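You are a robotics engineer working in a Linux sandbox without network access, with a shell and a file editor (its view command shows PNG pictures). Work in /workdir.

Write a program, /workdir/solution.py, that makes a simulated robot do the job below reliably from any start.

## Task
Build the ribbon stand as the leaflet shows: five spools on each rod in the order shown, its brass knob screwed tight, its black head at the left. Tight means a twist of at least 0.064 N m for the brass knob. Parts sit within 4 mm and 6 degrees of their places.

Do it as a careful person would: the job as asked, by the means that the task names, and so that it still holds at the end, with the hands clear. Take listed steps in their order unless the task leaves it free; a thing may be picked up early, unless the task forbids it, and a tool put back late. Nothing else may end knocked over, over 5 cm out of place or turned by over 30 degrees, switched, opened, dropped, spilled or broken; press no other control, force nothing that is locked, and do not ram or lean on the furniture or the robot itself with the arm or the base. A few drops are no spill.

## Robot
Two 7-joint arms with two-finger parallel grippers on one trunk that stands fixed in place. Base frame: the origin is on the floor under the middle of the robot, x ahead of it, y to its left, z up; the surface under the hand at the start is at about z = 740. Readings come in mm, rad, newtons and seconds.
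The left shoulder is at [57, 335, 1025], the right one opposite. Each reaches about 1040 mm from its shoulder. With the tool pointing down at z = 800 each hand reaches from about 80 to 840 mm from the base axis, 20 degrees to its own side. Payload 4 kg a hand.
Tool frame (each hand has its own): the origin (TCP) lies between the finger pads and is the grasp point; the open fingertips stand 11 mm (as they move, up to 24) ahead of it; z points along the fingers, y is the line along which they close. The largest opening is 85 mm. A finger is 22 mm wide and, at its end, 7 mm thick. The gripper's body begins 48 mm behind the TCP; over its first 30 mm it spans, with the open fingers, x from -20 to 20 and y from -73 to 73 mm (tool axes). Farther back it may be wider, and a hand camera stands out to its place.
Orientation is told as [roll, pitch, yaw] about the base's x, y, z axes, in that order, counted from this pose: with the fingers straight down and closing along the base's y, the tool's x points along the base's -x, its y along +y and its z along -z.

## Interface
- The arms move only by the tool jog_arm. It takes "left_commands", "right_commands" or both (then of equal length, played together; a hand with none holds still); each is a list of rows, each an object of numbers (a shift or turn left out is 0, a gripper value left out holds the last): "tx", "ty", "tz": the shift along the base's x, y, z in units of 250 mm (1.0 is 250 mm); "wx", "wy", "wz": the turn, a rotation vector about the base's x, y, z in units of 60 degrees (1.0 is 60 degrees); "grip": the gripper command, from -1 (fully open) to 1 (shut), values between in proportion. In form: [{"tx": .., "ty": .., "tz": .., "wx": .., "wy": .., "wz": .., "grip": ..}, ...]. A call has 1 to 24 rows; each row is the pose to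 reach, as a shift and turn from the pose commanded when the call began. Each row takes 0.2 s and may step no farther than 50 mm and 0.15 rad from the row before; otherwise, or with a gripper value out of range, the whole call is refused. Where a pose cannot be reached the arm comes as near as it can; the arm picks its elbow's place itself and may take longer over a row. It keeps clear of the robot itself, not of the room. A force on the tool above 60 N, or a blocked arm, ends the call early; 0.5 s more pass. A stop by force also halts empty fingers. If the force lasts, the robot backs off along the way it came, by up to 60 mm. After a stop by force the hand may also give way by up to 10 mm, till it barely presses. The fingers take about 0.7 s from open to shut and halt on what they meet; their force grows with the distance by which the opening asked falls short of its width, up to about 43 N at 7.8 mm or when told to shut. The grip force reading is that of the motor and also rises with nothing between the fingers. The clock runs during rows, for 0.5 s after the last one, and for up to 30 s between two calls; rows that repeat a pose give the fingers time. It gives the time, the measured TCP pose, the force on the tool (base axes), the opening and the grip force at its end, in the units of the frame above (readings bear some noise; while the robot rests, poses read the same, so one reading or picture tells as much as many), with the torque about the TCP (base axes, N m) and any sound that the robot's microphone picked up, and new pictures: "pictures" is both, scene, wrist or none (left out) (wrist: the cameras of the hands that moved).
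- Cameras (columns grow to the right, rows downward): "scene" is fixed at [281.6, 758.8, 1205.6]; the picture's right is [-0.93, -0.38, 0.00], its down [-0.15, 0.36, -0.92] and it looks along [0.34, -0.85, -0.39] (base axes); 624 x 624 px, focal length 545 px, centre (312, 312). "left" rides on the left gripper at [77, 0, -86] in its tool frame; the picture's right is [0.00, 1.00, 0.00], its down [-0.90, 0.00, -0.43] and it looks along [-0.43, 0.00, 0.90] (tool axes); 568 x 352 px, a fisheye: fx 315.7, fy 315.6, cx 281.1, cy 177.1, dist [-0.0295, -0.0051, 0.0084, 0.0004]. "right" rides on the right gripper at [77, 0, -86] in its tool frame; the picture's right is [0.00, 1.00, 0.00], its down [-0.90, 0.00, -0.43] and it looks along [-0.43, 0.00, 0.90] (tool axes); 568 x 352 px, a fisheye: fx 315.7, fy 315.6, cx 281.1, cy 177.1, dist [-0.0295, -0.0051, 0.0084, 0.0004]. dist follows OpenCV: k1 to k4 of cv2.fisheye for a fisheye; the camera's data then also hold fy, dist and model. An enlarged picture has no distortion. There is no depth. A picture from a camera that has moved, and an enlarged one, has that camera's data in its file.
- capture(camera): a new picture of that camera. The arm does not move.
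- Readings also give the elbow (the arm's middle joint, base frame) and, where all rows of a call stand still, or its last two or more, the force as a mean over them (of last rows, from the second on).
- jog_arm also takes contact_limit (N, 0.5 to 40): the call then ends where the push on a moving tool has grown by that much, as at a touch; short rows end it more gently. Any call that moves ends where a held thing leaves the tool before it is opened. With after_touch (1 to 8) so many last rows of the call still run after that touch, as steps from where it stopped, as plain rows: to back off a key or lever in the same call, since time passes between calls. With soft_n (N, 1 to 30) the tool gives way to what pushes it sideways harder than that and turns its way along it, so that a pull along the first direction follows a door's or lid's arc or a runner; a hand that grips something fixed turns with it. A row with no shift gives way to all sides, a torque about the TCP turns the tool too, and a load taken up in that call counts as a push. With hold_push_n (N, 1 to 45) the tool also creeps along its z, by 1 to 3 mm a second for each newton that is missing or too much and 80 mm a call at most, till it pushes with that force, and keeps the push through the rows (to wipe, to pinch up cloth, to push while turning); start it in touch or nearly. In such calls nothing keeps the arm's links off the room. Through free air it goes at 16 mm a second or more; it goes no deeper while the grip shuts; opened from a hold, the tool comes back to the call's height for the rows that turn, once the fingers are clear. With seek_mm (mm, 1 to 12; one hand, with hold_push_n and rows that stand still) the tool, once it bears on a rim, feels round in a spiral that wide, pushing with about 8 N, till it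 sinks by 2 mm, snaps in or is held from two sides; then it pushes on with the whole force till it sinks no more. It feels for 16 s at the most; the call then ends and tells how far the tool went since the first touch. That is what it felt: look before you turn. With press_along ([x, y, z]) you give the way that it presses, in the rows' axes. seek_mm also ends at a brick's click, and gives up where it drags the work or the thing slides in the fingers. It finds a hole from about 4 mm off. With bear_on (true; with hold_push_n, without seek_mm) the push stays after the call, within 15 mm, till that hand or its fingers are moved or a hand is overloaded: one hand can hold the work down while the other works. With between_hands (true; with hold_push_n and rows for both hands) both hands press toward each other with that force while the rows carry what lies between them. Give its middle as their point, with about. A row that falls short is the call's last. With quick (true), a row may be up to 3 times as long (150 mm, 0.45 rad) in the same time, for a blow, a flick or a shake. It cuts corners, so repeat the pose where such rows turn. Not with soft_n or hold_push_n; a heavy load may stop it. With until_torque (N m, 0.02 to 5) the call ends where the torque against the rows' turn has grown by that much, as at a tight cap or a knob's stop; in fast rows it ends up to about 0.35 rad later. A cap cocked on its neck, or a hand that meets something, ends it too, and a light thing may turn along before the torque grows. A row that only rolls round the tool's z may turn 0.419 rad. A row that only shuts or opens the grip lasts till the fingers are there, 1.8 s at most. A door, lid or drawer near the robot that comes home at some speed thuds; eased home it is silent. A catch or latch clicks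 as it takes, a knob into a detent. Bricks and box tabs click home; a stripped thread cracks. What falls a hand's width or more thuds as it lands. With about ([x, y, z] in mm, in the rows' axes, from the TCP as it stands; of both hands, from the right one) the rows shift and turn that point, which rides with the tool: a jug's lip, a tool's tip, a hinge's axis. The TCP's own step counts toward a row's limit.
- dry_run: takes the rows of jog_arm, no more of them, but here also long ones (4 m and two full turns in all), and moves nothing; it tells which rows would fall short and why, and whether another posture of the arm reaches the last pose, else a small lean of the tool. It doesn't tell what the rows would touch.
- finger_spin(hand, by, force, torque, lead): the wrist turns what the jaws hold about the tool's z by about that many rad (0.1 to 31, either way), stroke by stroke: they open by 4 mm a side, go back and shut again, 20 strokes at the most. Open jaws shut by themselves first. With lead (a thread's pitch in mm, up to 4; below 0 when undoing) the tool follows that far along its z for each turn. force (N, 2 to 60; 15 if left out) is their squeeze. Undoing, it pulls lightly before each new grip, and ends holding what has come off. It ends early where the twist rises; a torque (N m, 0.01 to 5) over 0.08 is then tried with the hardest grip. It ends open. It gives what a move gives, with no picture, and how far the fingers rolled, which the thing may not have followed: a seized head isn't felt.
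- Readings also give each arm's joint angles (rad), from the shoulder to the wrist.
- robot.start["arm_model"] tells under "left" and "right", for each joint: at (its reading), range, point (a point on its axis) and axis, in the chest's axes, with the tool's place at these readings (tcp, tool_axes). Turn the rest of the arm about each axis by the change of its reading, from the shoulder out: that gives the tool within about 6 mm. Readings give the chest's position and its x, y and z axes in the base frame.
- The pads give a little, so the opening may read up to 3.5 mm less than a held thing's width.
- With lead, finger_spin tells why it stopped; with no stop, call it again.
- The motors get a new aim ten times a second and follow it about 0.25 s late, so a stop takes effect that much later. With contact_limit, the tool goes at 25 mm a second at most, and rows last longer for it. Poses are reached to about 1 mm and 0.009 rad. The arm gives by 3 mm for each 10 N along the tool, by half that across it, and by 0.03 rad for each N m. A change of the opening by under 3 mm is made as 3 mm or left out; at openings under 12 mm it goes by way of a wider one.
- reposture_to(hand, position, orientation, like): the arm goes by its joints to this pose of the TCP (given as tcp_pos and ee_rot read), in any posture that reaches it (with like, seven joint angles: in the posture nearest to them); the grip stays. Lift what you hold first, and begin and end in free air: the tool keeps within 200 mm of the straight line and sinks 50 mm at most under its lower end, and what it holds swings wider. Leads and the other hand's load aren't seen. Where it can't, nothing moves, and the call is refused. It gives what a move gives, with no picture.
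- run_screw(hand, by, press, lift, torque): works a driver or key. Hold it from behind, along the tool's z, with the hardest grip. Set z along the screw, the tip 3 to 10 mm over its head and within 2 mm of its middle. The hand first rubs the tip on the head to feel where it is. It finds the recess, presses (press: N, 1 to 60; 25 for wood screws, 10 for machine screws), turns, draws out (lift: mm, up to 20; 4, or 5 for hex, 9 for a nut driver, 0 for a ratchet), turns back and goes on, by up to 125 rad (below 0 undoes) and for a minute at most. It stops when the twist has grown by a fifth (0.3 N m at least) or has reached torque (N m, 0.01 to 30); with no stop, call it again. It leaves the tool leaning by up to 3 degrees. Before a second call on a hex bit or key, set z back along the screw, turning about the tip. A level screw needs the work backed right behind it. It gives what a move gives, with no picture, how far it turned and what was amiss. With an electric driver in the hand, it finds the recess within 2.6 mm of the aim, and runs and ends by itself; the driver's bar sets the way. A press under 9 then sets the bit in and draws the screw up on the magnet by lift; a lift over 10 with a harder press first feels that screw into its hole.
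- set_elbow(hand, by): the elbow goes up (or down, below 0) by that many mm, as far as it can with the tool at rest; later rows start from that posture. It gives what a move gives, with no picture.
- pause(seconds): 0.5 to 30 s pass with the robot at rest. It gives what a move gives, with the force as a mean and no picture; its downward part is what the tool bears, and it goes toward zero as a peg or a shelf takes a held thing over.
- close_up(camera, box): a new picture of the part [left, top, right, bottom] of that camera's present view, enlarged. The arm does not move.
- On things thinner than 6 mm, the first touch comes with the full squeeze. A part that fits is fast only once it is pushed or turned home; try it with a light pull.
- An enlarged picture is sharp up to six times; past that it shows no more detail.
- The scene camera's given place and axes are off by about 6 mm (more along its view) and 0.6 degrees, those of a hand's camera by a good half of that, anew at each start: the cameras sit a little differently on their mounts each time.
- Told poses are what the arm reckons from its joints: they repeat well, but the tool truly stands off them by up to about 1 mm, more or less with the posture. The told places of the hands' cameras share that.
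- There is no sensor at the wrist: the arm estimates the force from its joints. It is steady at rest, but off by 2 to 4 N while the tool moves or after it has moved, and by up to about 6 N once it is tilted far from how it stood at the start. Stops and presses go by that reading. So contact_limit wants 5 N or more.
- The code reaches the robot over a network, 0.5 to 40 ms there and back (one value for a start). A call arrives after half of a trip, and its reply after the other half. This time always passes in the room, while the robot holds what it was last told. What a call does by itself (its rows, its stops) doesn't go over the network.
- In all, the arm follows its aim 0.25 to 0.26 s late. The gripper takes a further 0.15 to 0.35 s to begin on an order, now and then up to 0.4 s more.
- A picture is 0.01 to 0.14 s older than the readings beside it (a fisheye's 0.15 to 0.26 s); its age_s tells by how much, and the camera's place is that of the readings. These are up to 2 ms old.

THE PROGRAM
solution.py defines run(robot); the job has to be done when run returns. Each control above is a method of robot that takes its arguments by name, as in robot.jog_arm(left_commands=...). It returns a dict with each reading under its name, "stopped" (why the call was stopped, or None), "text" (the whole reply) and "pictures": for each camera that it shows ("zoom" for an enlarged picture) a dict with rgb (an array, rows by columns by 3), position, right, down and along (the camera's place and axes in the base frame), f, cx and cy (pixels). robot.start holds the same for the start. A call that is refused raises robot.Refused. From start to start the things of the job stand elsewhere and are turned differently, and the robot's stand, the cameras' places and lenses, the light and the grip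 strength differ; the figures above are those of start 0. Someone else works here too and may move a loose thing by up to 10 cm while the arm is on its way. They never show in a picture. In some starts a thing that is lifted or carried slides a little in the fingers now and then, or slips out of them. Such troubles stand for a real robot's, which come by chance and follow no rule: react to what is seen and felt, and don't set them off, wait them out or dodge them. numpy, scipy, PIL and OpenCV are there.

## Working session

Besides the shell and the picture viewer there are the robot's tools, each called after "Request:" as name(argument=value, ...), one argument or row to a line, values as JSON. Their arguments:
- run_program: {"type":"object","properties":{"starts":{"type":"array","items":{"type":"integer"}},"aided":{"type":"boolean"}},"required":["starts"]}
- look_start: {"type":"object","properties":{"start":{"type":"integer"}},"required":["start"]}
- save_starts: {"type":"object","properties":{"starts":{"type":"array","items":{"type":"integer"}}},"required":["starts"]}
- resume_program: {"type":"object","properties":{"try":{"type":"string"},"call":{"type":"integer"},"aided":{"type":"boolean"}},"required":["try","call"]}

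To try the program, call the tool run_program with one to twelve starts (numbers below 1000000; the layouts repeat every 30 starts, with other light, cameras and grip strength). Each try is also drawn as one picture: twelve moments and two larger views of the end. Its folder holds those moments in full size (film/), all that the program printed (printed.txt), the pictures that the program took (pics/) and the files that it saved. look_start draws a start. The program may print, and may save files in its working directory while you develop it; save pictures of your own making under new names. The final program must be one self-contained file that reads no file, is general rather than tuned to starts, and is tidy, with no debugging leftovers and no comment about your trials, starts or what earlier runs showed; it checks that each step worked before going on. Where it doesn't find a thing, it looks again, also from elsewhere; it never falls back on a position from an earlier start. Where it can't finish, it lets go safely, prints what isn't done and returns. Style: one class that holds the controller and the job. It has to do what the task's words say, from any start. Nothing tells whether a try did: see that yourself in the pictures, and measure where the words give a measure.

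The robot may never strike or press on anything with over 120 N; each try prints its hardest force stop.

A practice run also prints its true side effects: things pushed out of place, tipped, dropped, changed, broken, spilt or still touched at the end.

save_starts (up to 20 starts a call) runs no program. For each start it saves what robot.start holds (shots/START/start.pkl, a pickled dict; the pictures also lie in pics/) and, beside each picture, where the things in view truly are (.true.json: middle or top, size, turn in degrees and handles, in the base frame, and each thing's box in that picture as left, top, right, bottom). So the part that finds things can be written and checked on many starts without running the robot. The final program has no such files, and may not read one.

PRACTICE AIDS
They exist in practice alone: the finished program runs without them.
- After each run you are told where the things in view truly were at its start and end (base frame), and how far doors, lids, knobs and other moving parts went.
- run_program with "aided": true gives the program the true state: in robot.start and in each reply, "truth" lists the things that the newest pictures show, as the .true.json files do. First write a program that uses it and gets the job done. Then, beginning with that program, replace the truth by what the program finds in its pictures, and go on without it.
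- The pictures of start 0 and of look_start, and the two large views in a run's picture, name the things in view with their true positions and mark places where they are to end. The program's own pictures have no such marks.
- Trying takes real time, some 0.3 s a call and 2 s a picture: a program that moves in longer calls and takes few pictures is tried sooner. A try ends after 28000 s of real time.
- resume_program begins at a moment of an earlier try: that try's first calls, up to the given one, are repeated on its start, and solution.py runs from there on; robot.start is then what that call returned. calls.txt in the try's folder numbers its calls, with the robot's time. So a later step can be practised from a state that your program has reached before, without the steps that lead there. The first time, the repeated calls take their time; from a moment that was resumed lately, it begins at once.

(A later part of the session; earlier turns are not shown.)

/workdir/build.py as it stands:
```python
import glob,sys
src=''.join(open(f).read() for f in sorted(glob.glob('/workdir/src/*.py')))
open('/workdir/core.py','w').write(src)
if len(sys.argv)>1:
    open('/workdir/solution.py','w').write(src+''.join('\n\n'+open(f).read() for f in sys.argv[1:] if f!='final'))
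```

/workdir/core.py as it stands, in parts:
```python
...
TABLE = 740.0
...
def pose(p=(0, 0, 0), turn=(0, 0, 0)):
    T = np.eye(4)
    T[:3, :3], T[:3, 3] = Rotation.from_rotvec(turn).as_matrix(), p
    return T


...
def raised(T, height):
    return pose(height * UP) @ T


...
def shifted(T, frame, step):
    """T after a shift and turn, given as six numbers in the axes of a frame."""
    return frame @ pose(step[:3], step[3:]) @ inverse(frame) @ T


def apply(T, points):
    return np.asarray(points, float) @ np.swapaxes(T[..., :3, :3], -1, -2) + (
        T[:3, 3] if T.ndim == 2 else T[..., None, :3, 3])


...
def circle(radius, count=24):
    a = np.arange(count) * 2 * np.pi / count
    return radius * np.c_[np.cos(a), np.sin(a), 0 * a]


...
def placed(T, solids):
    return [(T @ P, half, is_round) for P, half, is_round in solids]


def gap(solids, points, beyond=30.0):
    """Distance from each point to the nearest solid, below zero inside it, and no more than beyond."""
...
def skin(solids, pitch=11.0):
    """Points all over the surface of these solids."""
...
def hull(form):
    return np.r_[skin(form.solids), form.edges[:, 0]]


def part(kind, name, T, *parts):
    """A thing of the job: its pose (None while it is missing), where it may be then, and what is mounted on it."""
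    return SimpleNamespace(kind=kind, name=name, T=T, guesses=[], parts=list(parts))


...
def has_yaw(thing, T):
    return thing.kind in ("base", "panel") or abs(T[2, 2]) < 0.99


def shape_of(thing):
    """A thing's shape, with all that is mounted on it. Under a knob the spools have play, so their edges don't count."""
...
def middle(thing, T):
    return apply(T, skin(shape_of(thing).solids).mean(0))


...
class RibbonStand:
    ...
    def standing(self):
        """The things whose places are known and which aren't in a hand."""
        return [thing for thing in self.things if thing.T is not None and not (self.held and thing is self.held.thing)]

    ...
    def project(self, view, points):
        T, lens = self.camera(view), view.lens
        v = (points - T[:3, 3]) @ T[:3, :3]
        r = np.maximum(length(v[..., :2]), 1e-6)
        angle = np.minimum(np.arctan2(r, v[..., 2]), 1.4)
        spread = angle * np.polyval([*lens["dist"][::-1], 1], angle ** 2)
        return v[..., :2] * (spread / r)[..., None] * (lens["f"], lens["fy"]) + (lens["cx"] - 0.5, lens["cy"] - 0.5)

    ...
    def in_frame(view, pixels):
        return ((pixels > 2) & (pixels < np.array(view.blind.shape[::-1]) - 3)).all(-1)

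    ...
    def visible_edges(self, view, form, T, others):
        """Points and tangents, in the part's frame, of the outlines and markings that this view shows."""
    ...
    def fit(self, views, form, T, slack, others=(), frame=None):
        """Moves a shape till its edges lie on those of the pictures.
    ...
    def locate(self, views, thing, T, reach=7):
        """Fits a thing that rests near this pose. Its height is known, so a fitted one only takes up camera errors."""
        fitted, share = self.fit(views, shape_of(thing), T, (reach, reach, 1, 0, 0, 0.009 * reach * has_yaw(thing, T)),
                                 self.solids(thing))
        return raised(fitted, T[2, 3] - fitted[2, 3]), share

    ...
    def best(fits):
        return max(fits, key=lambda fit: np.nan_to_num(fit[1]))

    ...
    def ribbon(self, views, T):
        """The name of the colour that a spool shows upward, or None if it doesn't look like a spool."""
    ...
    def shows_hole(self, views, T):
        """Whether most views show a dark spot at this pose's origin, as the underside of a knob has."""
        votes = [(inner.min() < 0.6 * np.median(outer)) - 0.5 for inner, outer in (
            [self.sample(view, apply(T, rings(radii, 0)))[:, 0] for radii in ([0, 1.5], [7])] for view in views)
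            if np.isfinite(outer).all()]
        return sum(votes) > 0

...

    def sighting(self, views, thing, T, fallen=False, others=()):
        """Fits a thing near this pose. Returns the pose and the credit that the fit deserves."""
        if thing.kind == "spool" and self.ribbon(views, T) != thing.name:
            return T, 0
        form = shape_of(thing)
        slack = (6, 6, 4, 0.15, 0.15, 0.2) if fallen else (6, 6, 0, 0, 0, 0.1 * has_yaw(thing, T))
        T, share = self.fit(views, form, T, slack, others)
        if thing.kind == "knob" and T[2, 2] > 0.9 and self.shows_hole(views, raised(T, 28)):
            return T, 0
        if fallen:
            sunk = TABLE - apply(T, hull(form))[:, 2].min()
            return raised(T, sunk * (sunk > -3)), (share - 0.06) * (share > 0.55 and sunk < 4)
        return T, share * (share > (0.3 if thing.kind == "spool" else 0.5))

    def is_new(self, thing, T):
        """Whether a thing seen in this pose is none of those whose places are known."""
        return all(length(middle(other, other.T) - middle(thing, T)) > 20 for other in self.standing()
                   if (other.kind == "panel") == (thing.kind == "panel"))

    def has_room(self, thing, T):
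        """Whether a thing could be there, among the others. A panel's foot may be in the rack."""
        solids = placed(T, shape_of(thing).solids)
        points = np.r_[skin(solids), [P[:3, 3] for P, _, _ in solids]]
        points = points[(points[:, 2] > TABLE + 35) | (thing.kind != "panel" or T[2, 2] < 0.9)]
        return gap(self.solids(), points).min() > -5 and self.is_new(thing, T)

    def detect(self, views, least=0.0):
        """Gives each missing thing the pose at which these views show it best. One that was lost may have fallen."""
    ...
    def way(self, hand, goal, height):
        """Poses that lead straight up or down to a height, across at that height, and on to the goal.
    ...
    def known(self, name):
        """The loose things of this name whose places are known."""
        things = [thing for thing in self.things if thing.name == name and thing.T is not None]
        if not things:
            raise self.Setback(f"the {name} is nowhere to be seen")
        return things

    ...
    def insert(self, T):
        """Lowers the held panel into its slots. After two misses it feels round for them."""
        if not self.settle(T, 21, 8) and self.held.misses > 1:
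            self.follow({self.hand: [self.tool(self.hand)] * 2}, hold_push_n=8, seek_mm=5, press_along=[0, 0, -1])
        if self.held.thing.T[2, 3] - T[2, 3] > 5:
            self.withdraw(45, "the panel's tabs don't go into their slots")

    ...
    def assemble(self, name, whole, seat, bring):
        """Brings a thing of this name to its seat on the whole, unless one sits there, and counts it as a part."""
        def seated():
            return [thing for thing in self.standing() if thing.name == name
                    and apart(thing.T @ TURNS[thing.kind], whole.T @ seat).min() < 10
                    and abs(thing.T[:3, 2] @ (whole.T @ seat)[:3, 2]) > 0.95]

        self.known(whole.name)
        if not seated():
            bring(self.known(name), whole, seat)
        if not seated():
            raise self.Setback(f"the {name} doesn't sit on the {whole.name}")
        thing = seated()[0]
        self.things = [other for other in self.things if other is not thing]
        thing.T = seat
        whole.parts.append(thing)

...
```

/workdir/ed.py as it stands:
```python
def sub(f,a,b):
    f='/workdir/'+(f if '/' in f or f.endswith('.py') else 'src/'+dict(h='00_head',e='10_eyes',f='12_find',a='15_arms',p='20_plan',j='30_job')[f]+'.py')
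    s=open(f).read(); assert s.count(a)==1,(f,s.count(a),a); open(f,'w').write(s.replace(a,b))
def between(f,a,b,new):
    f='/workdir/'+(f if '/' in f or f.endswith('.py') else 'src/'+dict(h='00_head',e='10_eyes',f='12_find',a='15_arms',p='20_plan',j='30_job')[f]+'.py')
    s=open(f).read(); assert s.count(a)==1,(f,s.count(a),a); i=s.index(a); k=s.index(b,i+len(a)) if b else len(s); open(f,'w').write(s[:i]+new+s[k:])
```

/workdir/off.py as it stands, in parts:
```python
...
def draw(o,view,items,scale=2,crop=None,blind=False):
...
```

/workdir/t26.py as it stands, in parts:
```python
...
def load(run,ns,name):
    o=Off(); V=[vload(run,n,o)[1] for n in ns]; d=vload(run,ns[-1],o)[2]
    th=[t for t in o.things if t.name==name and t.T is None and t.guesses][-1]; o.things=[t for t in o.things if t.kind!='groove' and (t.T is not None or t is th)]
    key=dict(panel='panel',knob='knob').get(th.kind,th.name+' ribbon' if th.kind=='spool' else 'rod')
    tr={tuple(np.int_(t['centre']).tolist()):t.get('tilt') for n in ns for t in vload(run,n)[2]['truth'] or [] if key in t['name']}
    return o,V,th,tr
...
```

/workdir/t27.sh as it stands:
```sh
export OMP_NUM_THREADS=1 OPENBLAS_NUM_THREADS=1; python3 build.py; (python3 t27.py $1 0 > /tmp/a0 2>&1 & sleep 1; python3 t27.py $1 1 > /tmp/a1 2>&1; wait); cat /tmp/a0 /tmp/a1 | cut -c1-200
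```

View /workdir/v/a.png

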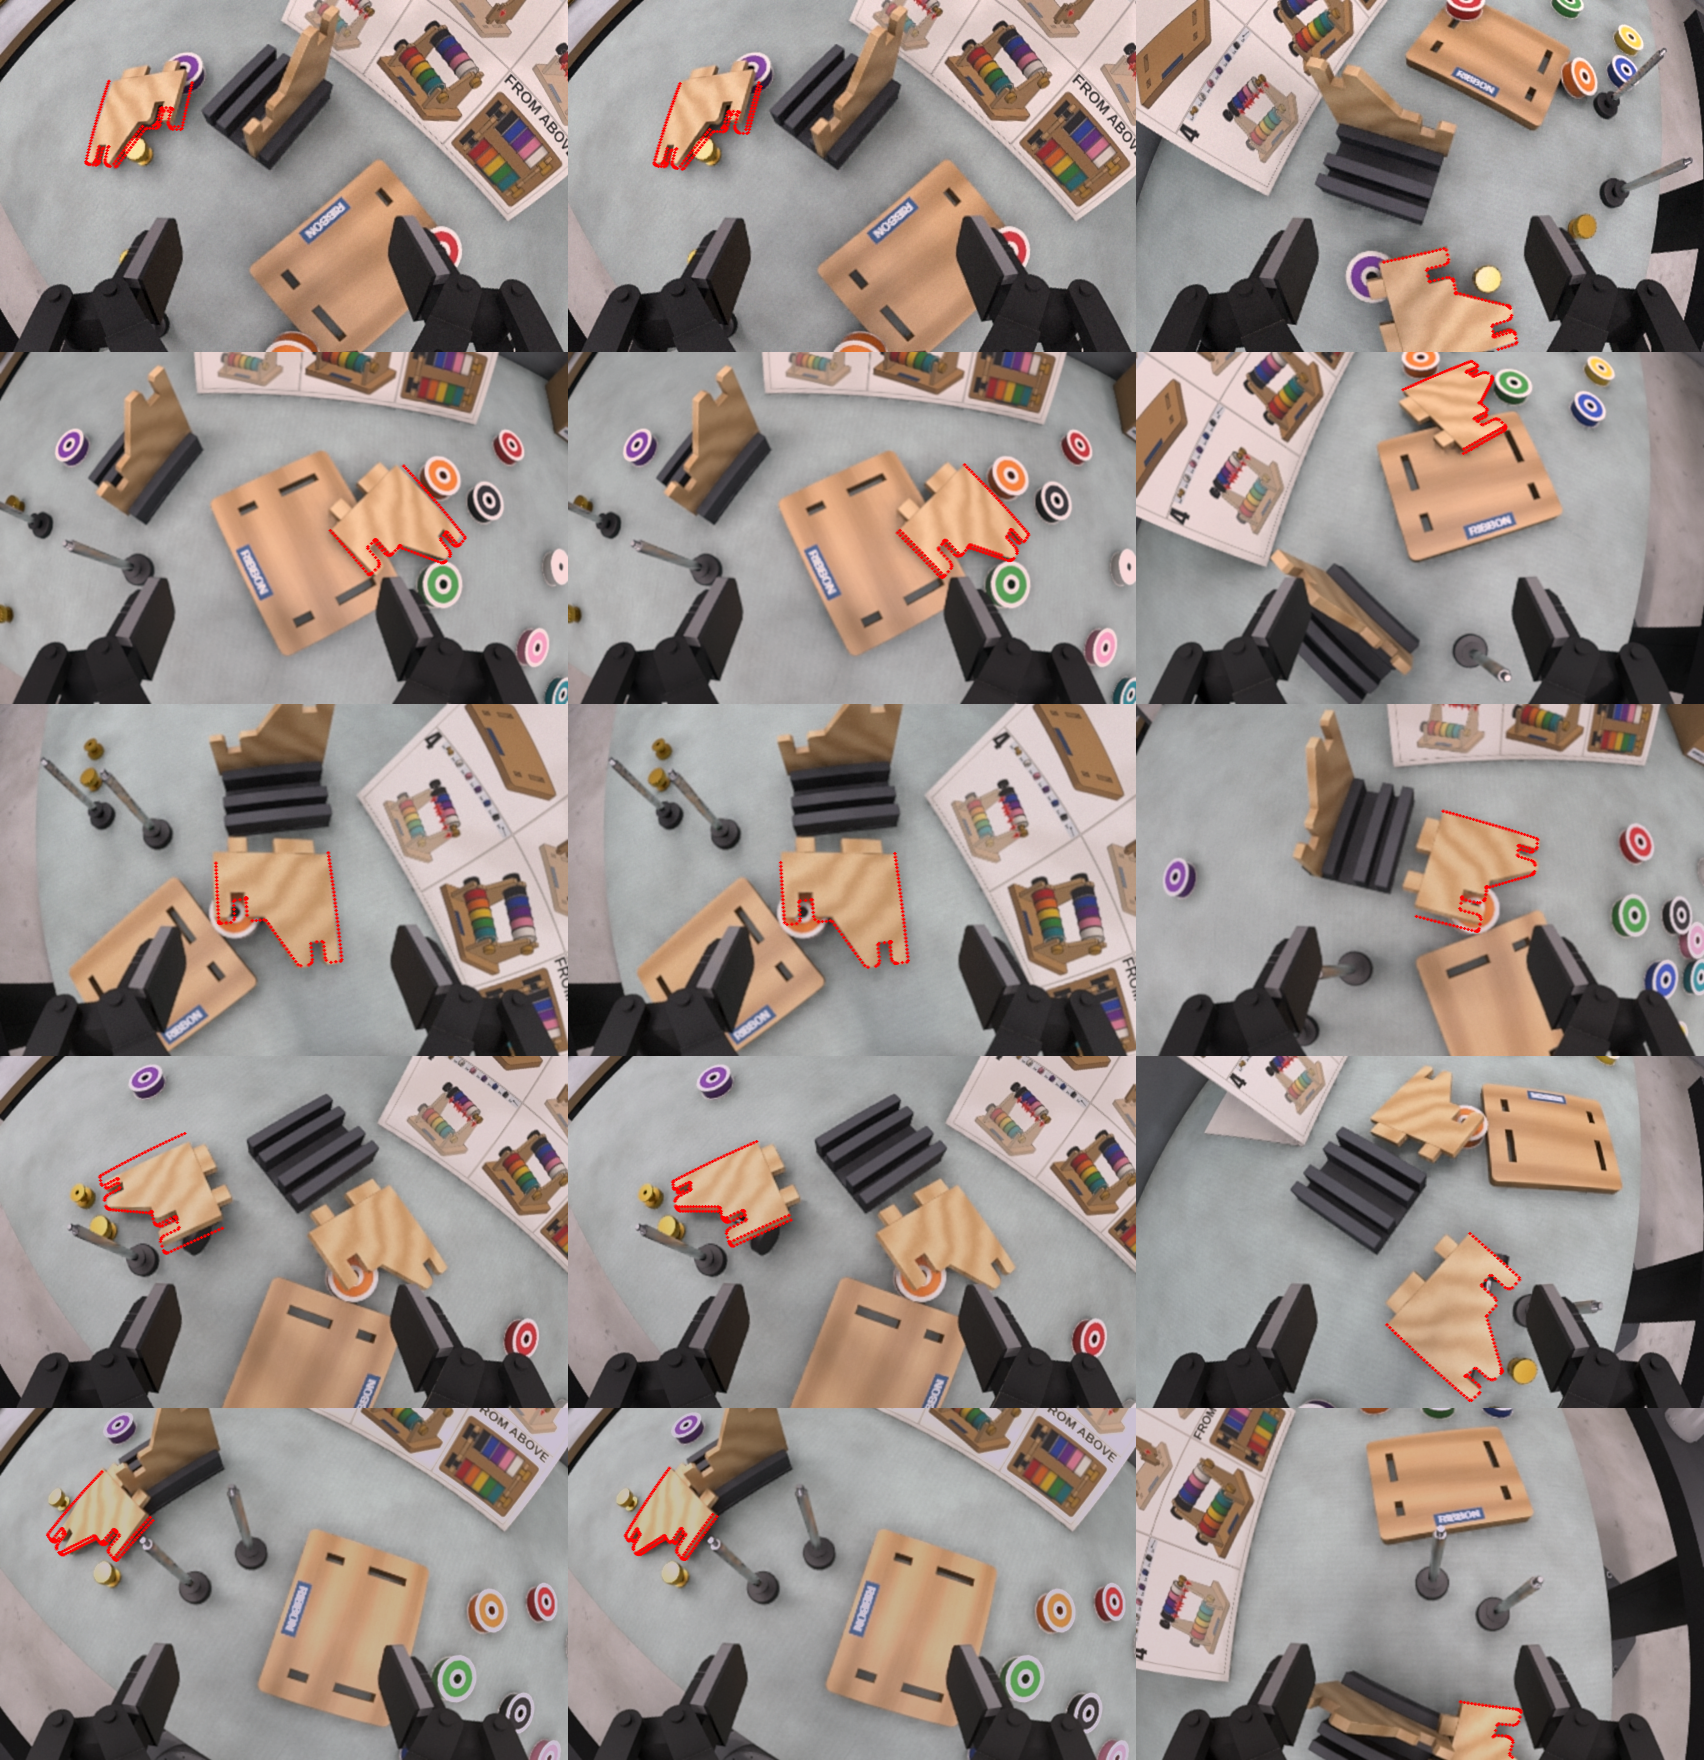

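```bash
cd /workdir && cat > /tmp/e.py <<'EOF'
import sys; sys.path.insert(0,'/workdir')
from ed import *
between('f','    def sighting(','    def is_new(','''    def fit_fallen(self, views, thing, T):
        """Fits a fallen thing. A large one may have come to rest with one side on something else."""
        form, slack = shape_of(thing), (6, 6, 4, 0.15, 0.15, 0.2)
        T, share = self.fit(views, form, T, slack)
        for lean, least in ((0.25, 0.35), (0, 0.5), (0, 0.6)) if thing.kind in ("panel", "rod") else ():
            if least < share < 0.88:
                leans = [shifted(T, pose(middle(thing, T)), np.r_[0, 0, 0, turn]) for turn in circle(lean, 6 * (lean > 0))]
                starts = [T] + [raised(L, depth(form, L)) for L in leans]
                T, share = self.best([(T, share)] + [self.fit(views, form, start, slack) for start in starts])
        sunk = depth(form, T)
        return raised(T, sunk * (sunk > -3)), share * (sunk < 4)

    def sighting(self, views, thing, T, fallen=False, others=()):
        """Fits a thing near this pose. Returns the pose and the credit that the fit deserves."""
        if thing.kind == "spool" and self.ribbon(views, T) != thing.name:
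            return T, 0
        T, share = (self.fit_fallen(views, thing, T) if fallen else
                    self.fit(views, shape_of(thing), T, (6, 6, 0, 0, 0, 0.1 * has_yaw(thing, T)), others))
        if thing.kind == "knob" and T[2, 2] > 0.9 and self.shows_hole(views, raised(T, 28)):
            return T, 0
        return T, (share - 0.06 * fallen) * (share > (0.55 if fallen else 0.3 if thing.kind == "spool" else 0.5))

''')
sub('h','''def part(kind''','''def depth(form, T):
    """How far a shape in this pose reaches into the table."""
    return TABLE - apply(T, hull(form))[:, 2].min()


def part(kind''')
EOF
python3 /tmp/e.py; (time bash t27.sh panel) 2>&1 | tail -30
```

```text
8_start0 31 panel {(685, 184, 815): 0, (671, 126, 815): 0} => ([671, 126, 816], 0) 0.95* t 2
8_start14 38 panel {(713, 224, 814): 13, (736, 204, 816): 2} => None  t 10
8_start3 46 panel {(772, 172, 815): 0, (720, 13, 762): 90} => None  t 9
8_start5 36 panel {(777, 251, 815): 0, (855, 169, 804): 90} => ([899, 303, 815], 100) 0.76* 0.73! 0.60! 0.52! t 11
8_start6 31 panel {(612, 320, 760): 90, (725, 167, 815): 0} => ([612, 321, 760], 90) 0.74* 0.73 t 13
1_start0 26 panel {(652, -208, 744): 90, (756, 23, 810): 0} => ([653, -208, 746], 89) 0.88* 0.87 0.68! t 11
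1_start13 19 panel {(568, 242, 764): 103, (682, 181, 815): 0} => ([682, 181, 815], 0) 0.94* 0.93 t 2
1_start16 29 panel {(738, 154, 815): 0, (590, 99, 759): 94} => ([738, 155, 816], 0) 0.93* t 2
1_start19 26 panel {(710, -209, 758): 93, (732, 78, 815): 0} => ([732, 78, 816], 0) 0.93* t 2
1_start5 9 panel {(765, 250, 815): 0, (782, 191, 815): 0} => ([766, 251, 816], 0) 0.78* 0.74 t 10
1_start6 25 panel {(722, 227, 815): 0, (694, -5, 810): 0} => ([722, 227, 816], 0) 0.93* t 2
8_start11 38 panel {(707, 233, 815): 0, (571, -158, 766): 90} => ([570, -160, 765], 90) 0.78* t 10
8_start19 36 panel {(800, -23, 759): 87, (727, 79, 815): 0} => ([801, -23, 760], 88) 0.81* 0.76 t 10
8_start3 49 panel {(608, 234, 766): 86, (720, 13, 762): 90} => ([608, 235, 765], 86) 0.86* 0.86 t 10
8_start5 41 panel {(764, 5, 757): 94, (905, 155, 785): 90} => ([765, 5, 756], 94) 0.83* 0.82 0.58! t 12
8_start8 37 panel {(588, 161, 804): 90, (746, 55, 815): 0} => ([587, 160, 804], 90) 0.85* 0.51! t 15
1_start13 9 panel {(568, 242, 764): 103, (675, 184, 815): 0} => ([567, 245, 764], 104) 0.75* 0.62 0.54 t 12
1_start16 11 panel {(744, 151, 815): 0, (587, 25, 759): 93} => ([586, 26, 760], 92) 0.86* 0.85 t 10
1_start19 11 panel {(710, -209, 758): 93, (727, 79, 815): 0} => ([711, -210, 758], 93) 0.81* 0.80 t 9
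1_start2 10 panel {(752, 270, 815): 0, (710, 98, 762): 90} => ([710, 99, 762], 90) 0.83* t 9
1_start5 16 panel {(563, -6, 810): 0, (638, 58, 762): 90} => ([638, 58, 762], 90) 0.87* 0.86 0.58! t 9
1_start9 16 panel {(520, 70, 762): 90, (465, 26, 810): 0} => ([521, 69, 763], 90) 0.77* t 12

real	1m59.877s
user	3m11.266s
sys	0m1.781s
```

```bash
cd /workdir && cat > t32.py <<'EOF'
from t26 import *
ims=[]
for a in sys.argv[1:]:
    run,n,name=a.split(':'); ns=[int(x) for x in n.split(',')]
    o,V,th,tr=load(run,ns,name); S=[]; sg=o.sighting; th.guesses=[pose()]
    def spy(*a,**k):
        r=sg(*a,**k)
        if r[1]>0: S.append((r[1],r[0],o.has_room(th,r[0])))
        return r
    o.sighting=spy; o.detect(V); S.sort(key=lambda s:-s[0])
    for c,T,h in S[:6]: print(run,round(c,2),np.round(middle(th,T)),h,[len(o.visible_edges(v,shape_of(th),T,())) for v in V])
    ims.append(np.hstack([draw(o,v,[(shape_of(th),s[1]) for s in S[:3]],scale=1) for v in (V*2)[:3]]))
cv2.imwrite('v/a.png',np.vstack(ims))
EOF
python3 t32.py 028_start5:36,37:panel 028_start3:46,47:panel
```

```text
028_start5 0.95 [793. 251. 803.] False [56, 219]
028_start5 0.76 [887. 293. 801.] True [7, 53]
028_start5 0.73 [846. 157. 821.] True [57, 82]
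028_start5 0.6 [861. 180. 828.] True [20, 73]
028_start5 0.52 [846. 165. 789.] True [69, 94]
028_start3 0.7 [738.  20. 757.] False [136, 176]
028_start3 0.7 [738.  20. 757.] False [136, 176]
028_start3 0.59 [ 922. -256.  823.] False [5, 111]
```

View /workdir/v/a.png

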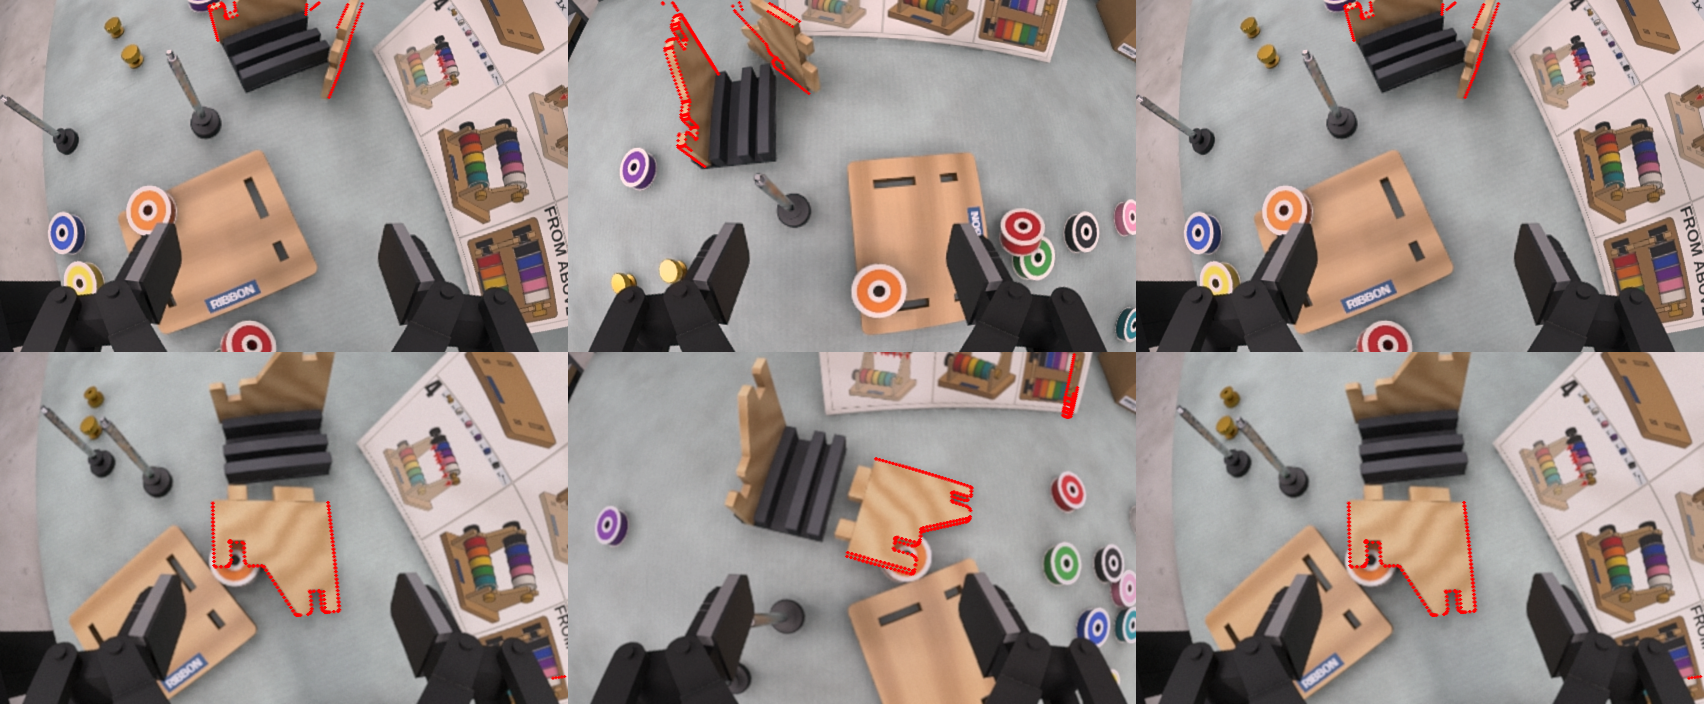

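```bash
cd /workdir && cat > /tmp/t.py <<'EOF'
import sys; sys.path.insert(0,'/workdir')
from t26 import *
o,V,th,tr=load('028_start3',[46,47],'panel'); S=[]; sg=o.sighting; th.guesses=[pose()]
def spy(*a,**k):
    r=sg(*a,**k)
    if r[1]>0: S.append((r[1],r[0]))
    return r
o.sighting=spy; o.detect(V); S.sort(key=lambda s:-s[0]); T=S[0][1]
pts=skin(placed(T,shape_of(th).solids))
for t in o.standing(): print(t.name,np.round(t.T[:3,3]),round(gap(placed(t.T,shape_of(t).solids),pts).min(),1),o.locate(V,t,t.T)[1])
print(gap(o.fixtures,pts).min())
EOF
python3 /tmp/t.py
```

```text
base [561. -22. 758.] 17.5 0.7699530516431925
rod [612. 144. 740.] 30.0 0.9090909090909091
panel [772. 172. 762.] 30.0 0.9298245614035088
rod [537. 207. 740.] 30.0 0.8776978417266187
green [ 660. -196.  740.] 30.0 0.9834710743801653
black [ 654. -296.  740.] 30.0 0.9180327868852459
purple [713. 409. 740.] 30.0 0.9256198347107438
white [ 723. -414.  740.] 30.0 nan
red [ 761. -229.  740.] 30.0 0.9338842975206612
yellow [ 478. -281.  740.] 30.0 0.12380952380952381
teal [ 560. -337.  740.] 30.0 0.8857142857142857
pink [ 616. -331.  740.] 30.0 0.8068181818181818
-17.036227758796258
```

```bash
cd /workdir && cat >> /tmp/t.py <<'EOF'
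for f in o.fixtures: print(np.round(f[0][:3,3]),f[1],np.round(f[0][:3,2],2),gap([f],pts).min())
print(o.has_room(th,T), np.round(pts.min(0)),np.round(pts.max(0)))
EOF
python3 /tmp/t.py | tail -5
```

```text
[772. 172. 755.] [19. 60. 15.] [0. 0. 1.] 30.0
[677.  38. 763.] [28. 28. 23.] [0. 0. 1.] -17.036227758796258
[533. 335. 754.] [15. 15. 14.] [0. 0. 1.] 30.0
[533. 335. 754.] [15. 15. 14.] [0. 0. 1.] 30.0
False [655. -72. 740.] [795.  92. 783.]
```

```bash
cd /workdir && cat > /tmp/e.py <<'EOF'
import sys; sys.path.insert(0,'/workdir')
from ed import *
sub('f','''        return raised(T, sunk * (sunk > -3)), share * (sunk < 4)
''','''        shown = any(self.in_frame(view, self.project(view, middle(thing, T))) for view in views)
        return raised(T, sunk * (sunk > -3)), share * (shown and sunk < 4)
''')
EOF
python3 /tmp/e.py; for k in knob rod spool; do bash t27.sh $k 2>&1 | tail -40; done
```

```text
8_start0 27 knob {(487, 131, 903): 0} => None  t 2
8_start14 32 knob {(525, 350, 754): 0} => ([542, 311, 754], 179) 0.86* t 2
8_start3 36 knob {(533, 335, 754): 180} => ([533, 335, 754], 178) 0.83* 0.55! t 1
8_start5 32 knob {(559, 371, 754): 0} => ([588, 288, 754], 0) 0.75* 0.57 t 2
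8_start8 29 knob {(451, 174, 754): 83} => ([450, 173, 753], 83) 0.82* 0.59 0.59 t 2
8_start11 33 knob {(600, 369, 754): 90} => ([602, 371, 754], 89) 0.89* 0.87! 0.61 0.50 t 2
8_start19 32 knob {(486, 300, 754): 0} => ([768, -201, 753], 83) 0.68* 0.66 t 2
8_start3 40 knob {(533, 335, 754): 180} => ([528, 270, 754], 0) 0.70* 0.61 t 1
8_start6 27 knob {(485, 191, 754): 0} => ([580, 275, 754], 0) 0.82* 0.61 t 2
8_start8 33 knob {(451, 174, 754): 83} => ([530, 346, 754], 0) 0.80* 0.54 0.54! t 1
7_start16 85 rear rod {(418, 98, 816): 0, (546, -61, 808): 90} => ([417, 98, 816], 0) 0.81* 0.75! t 1
6_start13 47 front rod {(538, 187, 765): 90, (634, 44, 816): 0} => ([537, 188, 766], 90) 0.63* t 2
8_start11 9 red {(681, -109, 762): 28} => ([681, -110, 762], 27) 0.91* 0.89 0.60 0.55 t 6
8_start14 9 red {(564, 46, 761): 26} => ([563, 46, 761], 24) 0.91* 0.88 0.72 0.70 t 5
8_start19 28 orange {(768, -162, 769): 0} => ([768, -163, 769], 1) 0.89* 0.50! t 5
8_start5 9 red {(633, -119, 765): 39} => ([633, -119, 765], 39) 0.89* 0.89 t 6
8_start6 9 red {(705, -58, 769): 0} => ([705, -58, 769], 1) 0.93* 0.83 t 6
8_start6 20 pink {(472, -295, 767): 90} => ([471, -296, 767], 88) 0.59* t 5
8_start8 9 red {(675, -294, 773): 0} => ([675, -295, 773], 1) 0.89* t 6
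8_start8 25 pink {(568, -412, 766): 39} => ([568, -412, 765], 39) 0.81* 0.59 0.35! t 6
7_start3 40 red {(768, -258, 751): 0} => ([768, -258, 751], 0) 0.98* 0.97 t 0
8_start11 29 orange {(585, 60, 769): 0} => ([587, 60, 767], 2) 0.90* 0.66! t 6
8_start14 20 blue {(478, -17, 764): 145} => ([478, -16, 764], 34) 0.89* 0.88 0.65 t 5
8_start3 32 orange {(677, 38, 763): 33} => ([677, 37, 764], 32) 0.92* 0.91 t 5
8_start5 28 orange {(580, 51, 769): 0} => ([582, 50, 767], 2) 0.88* 0.88! t 6
8_start6 13 yellow {(428, -148, 761): 25} => ([428, -148, 761], 25) 0.85* 0.63 0.51 t 5
8_start6 23 orange {(523, -5, 760): 22} => ([523, -5, 760], 20) 0.87* 0.86 0.71 0.67 t 6
8_start8 21 blue {(504, -57, 769): 0} => ([504, -58, 769], 1) 0.90* 0.86 t 6
7_start12 64 white {(728, -283, 751): 0} => ([729, -283, 751], 0) 0.95* t 0
```

```bash
cd /workdir && cat > /tmp/e.py <<'EOF'
import sys; sys.path.insert(0,'/workdir')
from ed import *
sub('j','''        """Brings a thing of this name to its seat on the whole, unless one sits there, and counts it as a part."""
''','''        """Brings a thing of this name to its seat on the whole, unless one sits there, and counts it as a part.

        Of two alike, one that has strayed goes first, as it may lie in the other's way.
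        """
''')
sub('j','''            bring(self.known(name), whole, seat)
''','''            things = self.known(name)
            bring([thing for thing in things if thing.guesses] or things, whole, seat)
''')
EOF
python3 /tmp/e.py; python3 build.py; cat tw.sh; D=0.33 ONLY=panel W=420 ./tw.sh 5/2 2>&1 | tail -30
```

```text
#!/bin/bash
cd /workdir; python3 build.py; export NB=1 OMP_NUM_THREADS=1 OPENBLAS_NUM_THREADS=1
printf '%s\n' "$@" | xargs -P2 -n1 python3 twin.py | stdbuf -oL cut -c1-${W:-330}
 5/2 l DROP(pan0 819,81) l pan:l1.9  pan:l0.8 l DROP(pan1 510,217)  pan:l1.2  pan:l0.1 rrrrrlllrrlrlr | short 0 elb 23 rep 0 flips 0 q6 31@265 link 60@419 arms 202@126 body 11@427 easel 100@1 clock 852 t16
```

```bash
cd /workdir && cat twin.py; cat tv.sh; cat bg/go.sh
```

```text
"""Kinematic twin: runs the job's logic against a min-norm IK model, with true poses instead of vision."""
import pickle, sys, copy, subprocess, time
import numpy as np
if __name__=='__main__' and not __import__('os').environ.get('NB'): subprocess.run(['python3','/workdir/build.py'])
from core import *
from truth import layout
np.set_printoptions(precision=2,suppress=True,linewidth=200)
def lg(R):
    v=np.array([R[2,1]-R[1,2],R[0,2]-R[2,0],R[1,0]-R[0,1]])/2; s=np.sqrt(v@v); c=(np.trace(R)-1)/2
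    return v*np.arctan2(s,c)/s if s>1e-9 else v
exec(open('kin0.py').read().split('def mkarms')[0])
class Refused(Exception): pass
class Twin:
    Refused=Refused
    def __init__(s,n):
        st=pickle.load(open(f'shots/{n}/start.pkl','rb'))
        s.arm={h:Arm(st['arm_model'][h],np.array(st['chest position']),st['chest axes'],h) for h in SIDE}
        s.q={h:np.array(st[h+'_joint angles']) for h in SIDE}; s.w={h:85. for h in SIDE}; s.clock=0; s.calls=0; s.st=st; s.hook=lambda h:None; s.closed=lambda h:0; s.verbose=0
        s.cmd={h:s.T(h) for h in SIDE}; s.start=s.read(); s.short=0; s.reposts=0; s.elbows=0; s.flips=0
    def T(s,h):
        p,R,_,_=s.arm[h].fk(s.q[h]); T=np.eye(4); T[:3,:3]=R; T[:3,3]=p; return T
    def read(s,stopped=None):
        r={'chest position':s.st['chest position'],'chest axes':s.st['chest axes'],'stopped':stopped,'clock':s.clock,'text':'','pictures':{}}
        for h in SIDE:
            p,R,P,_=s.arm[h].fk(s.q[h])
            r.update({h+'_tcp_pos':p,h+'_ee_rot':Rotation.from_matrix(R*(-1,1,-1)).as_euler('xyz'),h+'_width':s.w[h],h+'_joint angles':s.q[h].tolist(),h+'_elbow':P[3],h+'_ft_force':[0,0,15]})
        return r
    def track(s,h,G,null=None):
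        a,q=s.arm[h],s.q[h]
        for k in range(14):
            p,R,P,A=a.fk(q); e=np.r_[(G[:3,3]-p)/300,lg(G[:3,:3]@R.T)]
            if np.abs(e).max()<5e-4 and (null is None or k): break
            J=np.vstack([np.cross(A,p-P).T/300,A.T]); free=np.ones(7)
            for _ in range(3):
                Jf=J*free; dq=Jf.T@np.linalg.solve(Jf@Jf.T+2e-3*np.eye(6),e)
                hit=((q+dq<a.lim[:,0])|(q+dq>a.lim[:,1]))&(free>0)
                if not hit.any(): break
                free[hit]=0
            if null is not None and k==0:
                v=np.linalg.svd(J)[2][-1]; dz=(np.cross(A[:3],P[3]-P[:3])[:,2]*v[:3]).sum(); dq=dq+0.06*v*np.sign(dz)*null
            q=np.clip(q+dq/max(1,np.abs(dq).max()/0.2),a.lim[:,0],a.lim[:,1])
        s.q[h]=q; s.hook(h); T=s.T(h)
        return apart(T,G)<5 and length(turn_between(T,G))<0.05
    def jog_arm(s,left_commands=None,right_commands=None,pictures=None,**o):
        s.calls+=1; C={h:c for h,c in (('left',left_commands),('right',right_commands)) if c}; start=dict(s.cmd); ok=True; n=len(next(iter(C.values()))); assert n<=24
        for k in range(n):
            s.clock+=0.2
            for h,c in C.items():
                r=c[k]; G=pose(start[h][:3,3]+250*np.array([r['tx'],r['ty'],r['tz']]),np.radians(60)*np.array([r['wx'],r['wy'],r['wz']]))@pose(-start[h][:3,3])@start[h]
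                t=turn_between(s.cmd[h],G); roll=length(t)>0 and abs(unit(t)@G[:3,2])>0.98
                if apart(s.cmd[h],G)>50 or length(t)>(0.419 if roll else 0.15): print('ROW TOO LONG',apart(s.cmd[h],G),length(t)); raise Refused('row too long')
                ok&=s.track(h,G); s.cmd[h]=G
                if 'grip' in r: s.w[h]=max(42.5*(1-r['grip']),s.closed(h))
            if not ok:
                s.short+=1; s.cmd={h:s.T(h) for h in SIDE}; break
        if 'hold_push_n' in o:
            for h in C: s.cmd[h]=raised(s.cmd[h],-0.55*o['hold_push_n'])
        s.clock+=0.5
        for h in C:
            if s.verbose: print(s.calls,h[0],'n%d'%n,np.round(s.T(h)[:3,3]),np.round(s.q[h],1),'' if ok else 'SHORT')
            s.flips+=s.q[h][5]<-0.2 and abs(s.q[h][4])>1.57
        return s.read()
    def set_elbow(s,hand,by):
        s.calls+=1; s.elbows+=1; z0=z=s.arm[hand].fk(s.q[hand])[2][3,2]
        for k in range(60):
            q=s.q[hand]; ok=s.track(hand,s.cmd[hand],np.sign(by)); z1=s.arm[hand].fk(s.q[hand])[2][3,2]
            if not ok or (z1-z)*np.sign(by)<0.5 or abs(z1-z0)>abs(by): s.q[hand]=q; break
            z=z1
        s.clock+=2
        if s.verbose: print(s.calls,hand[0],'elbow',np.round(s.q[hand],1))
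        return s.read()
    def reposture_to(s,hand,position,orientation,like):
        s.calls+=1; s.reposts+=1; a=s.arm[hand]; R=Rotation.from_euler('xyz',orientation).as_matrix()*(-1,1,-1); p=np.array(position)
        q,e=a.ik(p,R,np.array(like),np.array(like)); p0=s.T(hand)[:3,3]; q0=s.q[hand]
        P=np.array([a.fk(q0+(q-q0)*u)[0] for u in np.linspace(0,1,20)]); u=np.clip((P-p0)@(p-p0)/max((p-p0)@(p-p0),1),0,1)
        off=length(P-p0-u[:,None]*(p-p0)).max(); sink=min(p[2],p0[2])-P[:,2].min()
        if s.verbose: print(s.calls,hand[0],'repost',np.round(q,1),round(e,3),round(off),round(sink))
        if e>0.01 or off>200 or sink>50: raise Refused('no way')
        for u in np.linspace(0,1,20): s.q[hand]=q0+(q-q0)*u; s.hook(hand)
        s.cmd[hand]=s.T(hand); s.clock+=np.abs(q-q0).max()/0.3
        return s.read()
def truthT(t):
    x,y,z=t['centre']; n=t['name']; a=np.radians(t['yaw'])
    if 'base' in n: return 'base',yawed(x,y,758,a)
    if 'panel' in n: return 'panel',yawed(x,y,762,a)
    return ('spool' if 'ribbon' in n else 'rod' if 'rod' in n else 'knob'),yawed(x,y,740,0)
LEAF=pickle.load(open('leaflets.pkl','rb'))
for n,(x,y) in {7:(840,0),11:(850,20),12:(880,0),15:(880,-50),16:(850,-20),17:(880,-120),18:(880,-80),19:(870,-90)}.items(): LEAF[n]=pose((x,y,TABLE))@LIES['leaflet'][0][0]
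class Job(RibbonStand):
    def __init__(s,n,rng=None,drops=0,say=False):
        s.tw=Twin(n); RibbonStand.__init__(s,s.tw); s.rng=rng; s.drops=drops; s.out=[]; s.dropped_kinds=[]; s.say=say; s.worst={}; s.now=''
        L=[]; seen=[]
        for t in layout(n):
            k,T=truthT(t)
            if not any(k==a and apart(T,U)<5 for a,U in seen): seen.append((k,T)); L.append((t['name'].split()[0] if k=='spool' else k,T))
        W=pose()
        if rng is not None and VARY:
            W=pose((600,0,0))@yawed(*rng.uniform(-25,25,2),0,rng.uniform(-.06,.06))@pose((-600,0,0))
            sp=[k for k,(nm,_) in enumerate(L) if nm in RIBBONS]; names=rng.permutation([L[k][0] for k in sp])
            if rng.random()<.3:
                for k,nm in zip(sp,names): L[k]=(str(nm),L[k][1])
            for k,(nm,T) in enumerate(L):
                if nm=='base':
                    others=[x for n2,U in L if n2!='base' for x in placed(U,SHAPES['spool' if n2 in RIBBONS else n2].solids+(SHAPES['groove'].solids if n2=='panel' else []))]
                    for _ in range(50):
                        U=T@yawed(*rng.uniform(-15,15,2),0,rng.uniform(0,6.3))
                        if gap(others,apply(U,skin(SHAPES['base'].solids))).min()>12: L[k]=(nm,U); break
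            L=[(nm,W@T) for nm,T in L]
        s.easel=placed(W@LEAF[n],SHAPES['leaflet'].solids)
        for th in s.things:
            k=[k for k,(nm,_) in enumerate(L) if nm==th.name]; th.true=L.pop(k[0])[1] if k else None; th.T=th.true
        r=rng or np.random.default_rng(n)
        for th in s.things:
            if th.true is None:
                near=[t for t in s.things if t.kind==th.kind and t.true is not None][0].true
                while th.true is None:
                    T=pose(np.r_[r.uniform(-120,120,2),0])@near
                    if 400<T[0,3]<800 and gap(s.solids(th),apply(T,skin(SHAPES[th.kind].solids))).min()>29: th.T=th.true=T
        s.tw.hook=s.check; s.tw.closed=lambda h:s.width if h==s.hand else 0; s.width=0; s.sub=0
    def note(s,t):
        s.out.append(t)
        if s.say: print('##',t)
    def look_round(s):
        s.survey(220); s.fixtures=s.easel+[x for p in s.known('panel') for x in placed(p.T,SHAPES['groove'].solids)]
    def view(s,h): return SimpleNamespace(tool=s.tool(h))
    def fit(s,views,form,T,*a,**k): return raised(T,-1),1
    def refit(s,view): return 0.
    def confirm(s,thing,view): pass
    def squeeze(s,thing,grip):
        s.width=grip.width; RibbonStand.squeeze(s,thing,grip)
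    def back_off(s,grip):
        s.width=0; return RibbonStand.back_off(s,grip)
    def review(s,views,least):
        for t in s.missing():
            if views: t.T=t.true
    def lose(s,thing,*g):
        if not getattr(thing,'dropped',0): thing.true=thing.T
        thing.dropped=0; RibbonStand.lose(s,thing,*g)
    def take(s,plan):
        s.note('%s:%s%.1f'%(plan.thing.name[:3],plan.hand[0],plan.cost) if plan.cost>2.5 or plan.thing.kind=='base' or s.say or getattr(plan.thing,'fell',0) else plan.hand[0]); RibbonStand.take(s,plan)
    def present(s,T):
        th=s.held.thing
        if s.drops and s.rng.random()<s.drops*(1 if th.kind=='spool' else 3) and not getattr(th,'fell',0) and th.kind in ONLY and not s.dropped_kinds.count(th.kind)>1:
            u=s.rng.random(); p=u*T[:2,3]+(1-u)*th.T[:2,3]; lies=[l for l in fallen_lies(th) if apply(l[0],hull(shape_of(th)))[:,2].min()<1]; k=s.rng.integers(len(lies))
            for _ in range(500):
                P=yawed(*(p+s.rng.normal(0,60,2)),TABLE,s.rng.uniform(0,6.3))@(lies[k][0] if isinstance(lies[k],tuple) else lies[k])
                pts=apply(P,skin(shape_of(th).solids))
                if gap(s.solids(th),pts).min()>1 and pts[:,0].min()>335 and pts[:,0].max()<850: break
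            s.dropped_kinds.append(th.kind); th.true=P; th.dropped=th.fell=1; s.width=0; s.note('DROP(%s%d %d,%d)'%(th.name[:3],k,P[0,3],P[1,3])); s.set_opening(0)
        return RibbonStand.present(s,T)
    def check(s,h):
        s.sub+=1; p,R,P,A=s.tw.arm[h].fk(s.tw.q[h]); T=np.eye(4); T[:3,:3]=R; T[:3,3]=p
        held=s.held.thing if s.held else None
        things=[t for t in s.things if t is not held]; solids=s.fixtures[1:]+[x for t in things for x in placed(t.true if t.T is None else t.T,shape_of(t).solids)]
        links=np.concatenate([np.linspace(a,b,8) for a,b in ((P[1],P[3]),(P[3],P[5]))])
        o='left' if h=='right' else 'right'; po,_,Po,_=s.tw.arm[o].fk(s.tw.q[o]); other=np.concatenate([np.linspace(a,b,8) for a,b in ((Po[1],Po[3]),(Po[3],Po[5]),(Po[5],po))])
        mine=np.r_[links,np.linspace(P[5],p,8)]; sk=apply(T,hand_skin(int(s.tw.w[h])//4*4)); body=sk[(sk-p)@R[:,2]<-45]
        D=length(mine[:,None]-other); i,k=np.unravel_index(D.argmin(),D.shape)
        if s.say and D.min()<125 and s.sub%4==0: print('   near',h,i,k,mine[i].round(),other[k].round())
        for key,v in (('q6',100*s.tw.q[h][5]),('link',min(gap(solids+s.easel,links,200.).min(),links[:,2].min()-TABLE)-50),('arms',length(mine[:,None]-other).min()-100),('body',min(gap(solids,body).min(),body[:,2].min()-TABLE)),('easel',gap(s.easel,sk,100.).min())):
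            if v<s.worst.get(key,(1e9,))[0]: s.worst[key]=(round(v),s.tw.calls)
    def attempt(s,step,*a):
        def noted(*a):
            try: return step(*a)
            except s.Setback as e:
                if 'slipped' not in str(e): s.note('[%d %s]'%(s.tw.calls,e))
                raise
        RibbonStand.attempt(s,noted,*a)
    def make_way(s,things,outlook):
        r=RibbonStand.make_way(s,things,outlook)
        if not r: s.note('NOWAY(%s %s)'%(things[0].name,things[0].T[:3,3].round())); raise Stop
        return r
class Stop(Exception): pass
VARY=1
ONLY=('spool','knob','panel','rod')
def go(n,seed=None,drops=0,verbose=0):
    t0=time.time(); j=Job(n,None if seed is None else np.random.default_rng([n,seed]),drops,verbose); j.tw.verbose=verbose; t=j.tw
    try: j.build()
    except Stop: pass
    o=[x for k,x in enumerate(j.out) if len(x)==1 or k==0 or x.split(' ',1)[-1]!=j.out[k-1].split(' ',1)[-1]]
    print('%2d/%s'%(n,seed),''.join(x if len(x)==1 else ' '+x+' ' for x in o)[:300],'| short %d elb %d rep %d flips %d'%(t.short,t.elbows,t.reposts,t.flips),' '.join('%s %d@%d'%(k,*v) for k,v in j.worst.items()),'clock %d t%.0f'%(t.clock,time.time()-t0),flush=True)
if __name__=='__main__':
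    E=__import__('os').environ; ONLY=E.get('ONLY','spool,knob,panel,rod').split(',')
    for a in sys.argv[1:]:
        n,*seed=map(int,a.split('/')); go(n,seed[0] if seed else None,float(E.get('D',0)),int(E.get('V',0)))
#!/bin/bash
# tv.sh layout from to
NB=1 V=1 OMP_NUM_THREADS=1 python3 twin.py $1 | awk -v a=$2 -v b=$3 '/^[0-9]+ [lr] /{n=$1} n>=a&&n<=b' | cut -c1-140 | head -${4:-60}
#!/bin/bash
cd /workdir/bg; export NB=1 OMP_NUM_THREADS=1 OPENBLAS_NUM_THREADS=1
for n in 0 1 2 3 4 5 6 7 8 9; do D=0.33 ONLY=panel timeout 400 nice python3 twin.py $n/2; done > panel.txt 2>&1
for n in 10 11 12 13 14 15 16 17; do D=0.33 ONLY=rod timeout 400 nice python3 twin.py $n/2; done > rod.txt 2>&1
for n in 0 2 4 6 8 10 18 19; do D=0.5 ONLY=spool timeout 400 nice python3 twin.py $n/3; done > spool.txt 2>&1
for n in $(seq 0 19); do timeout 400 nice python3 twin.py $n; done > plain.txt 2>&1
```

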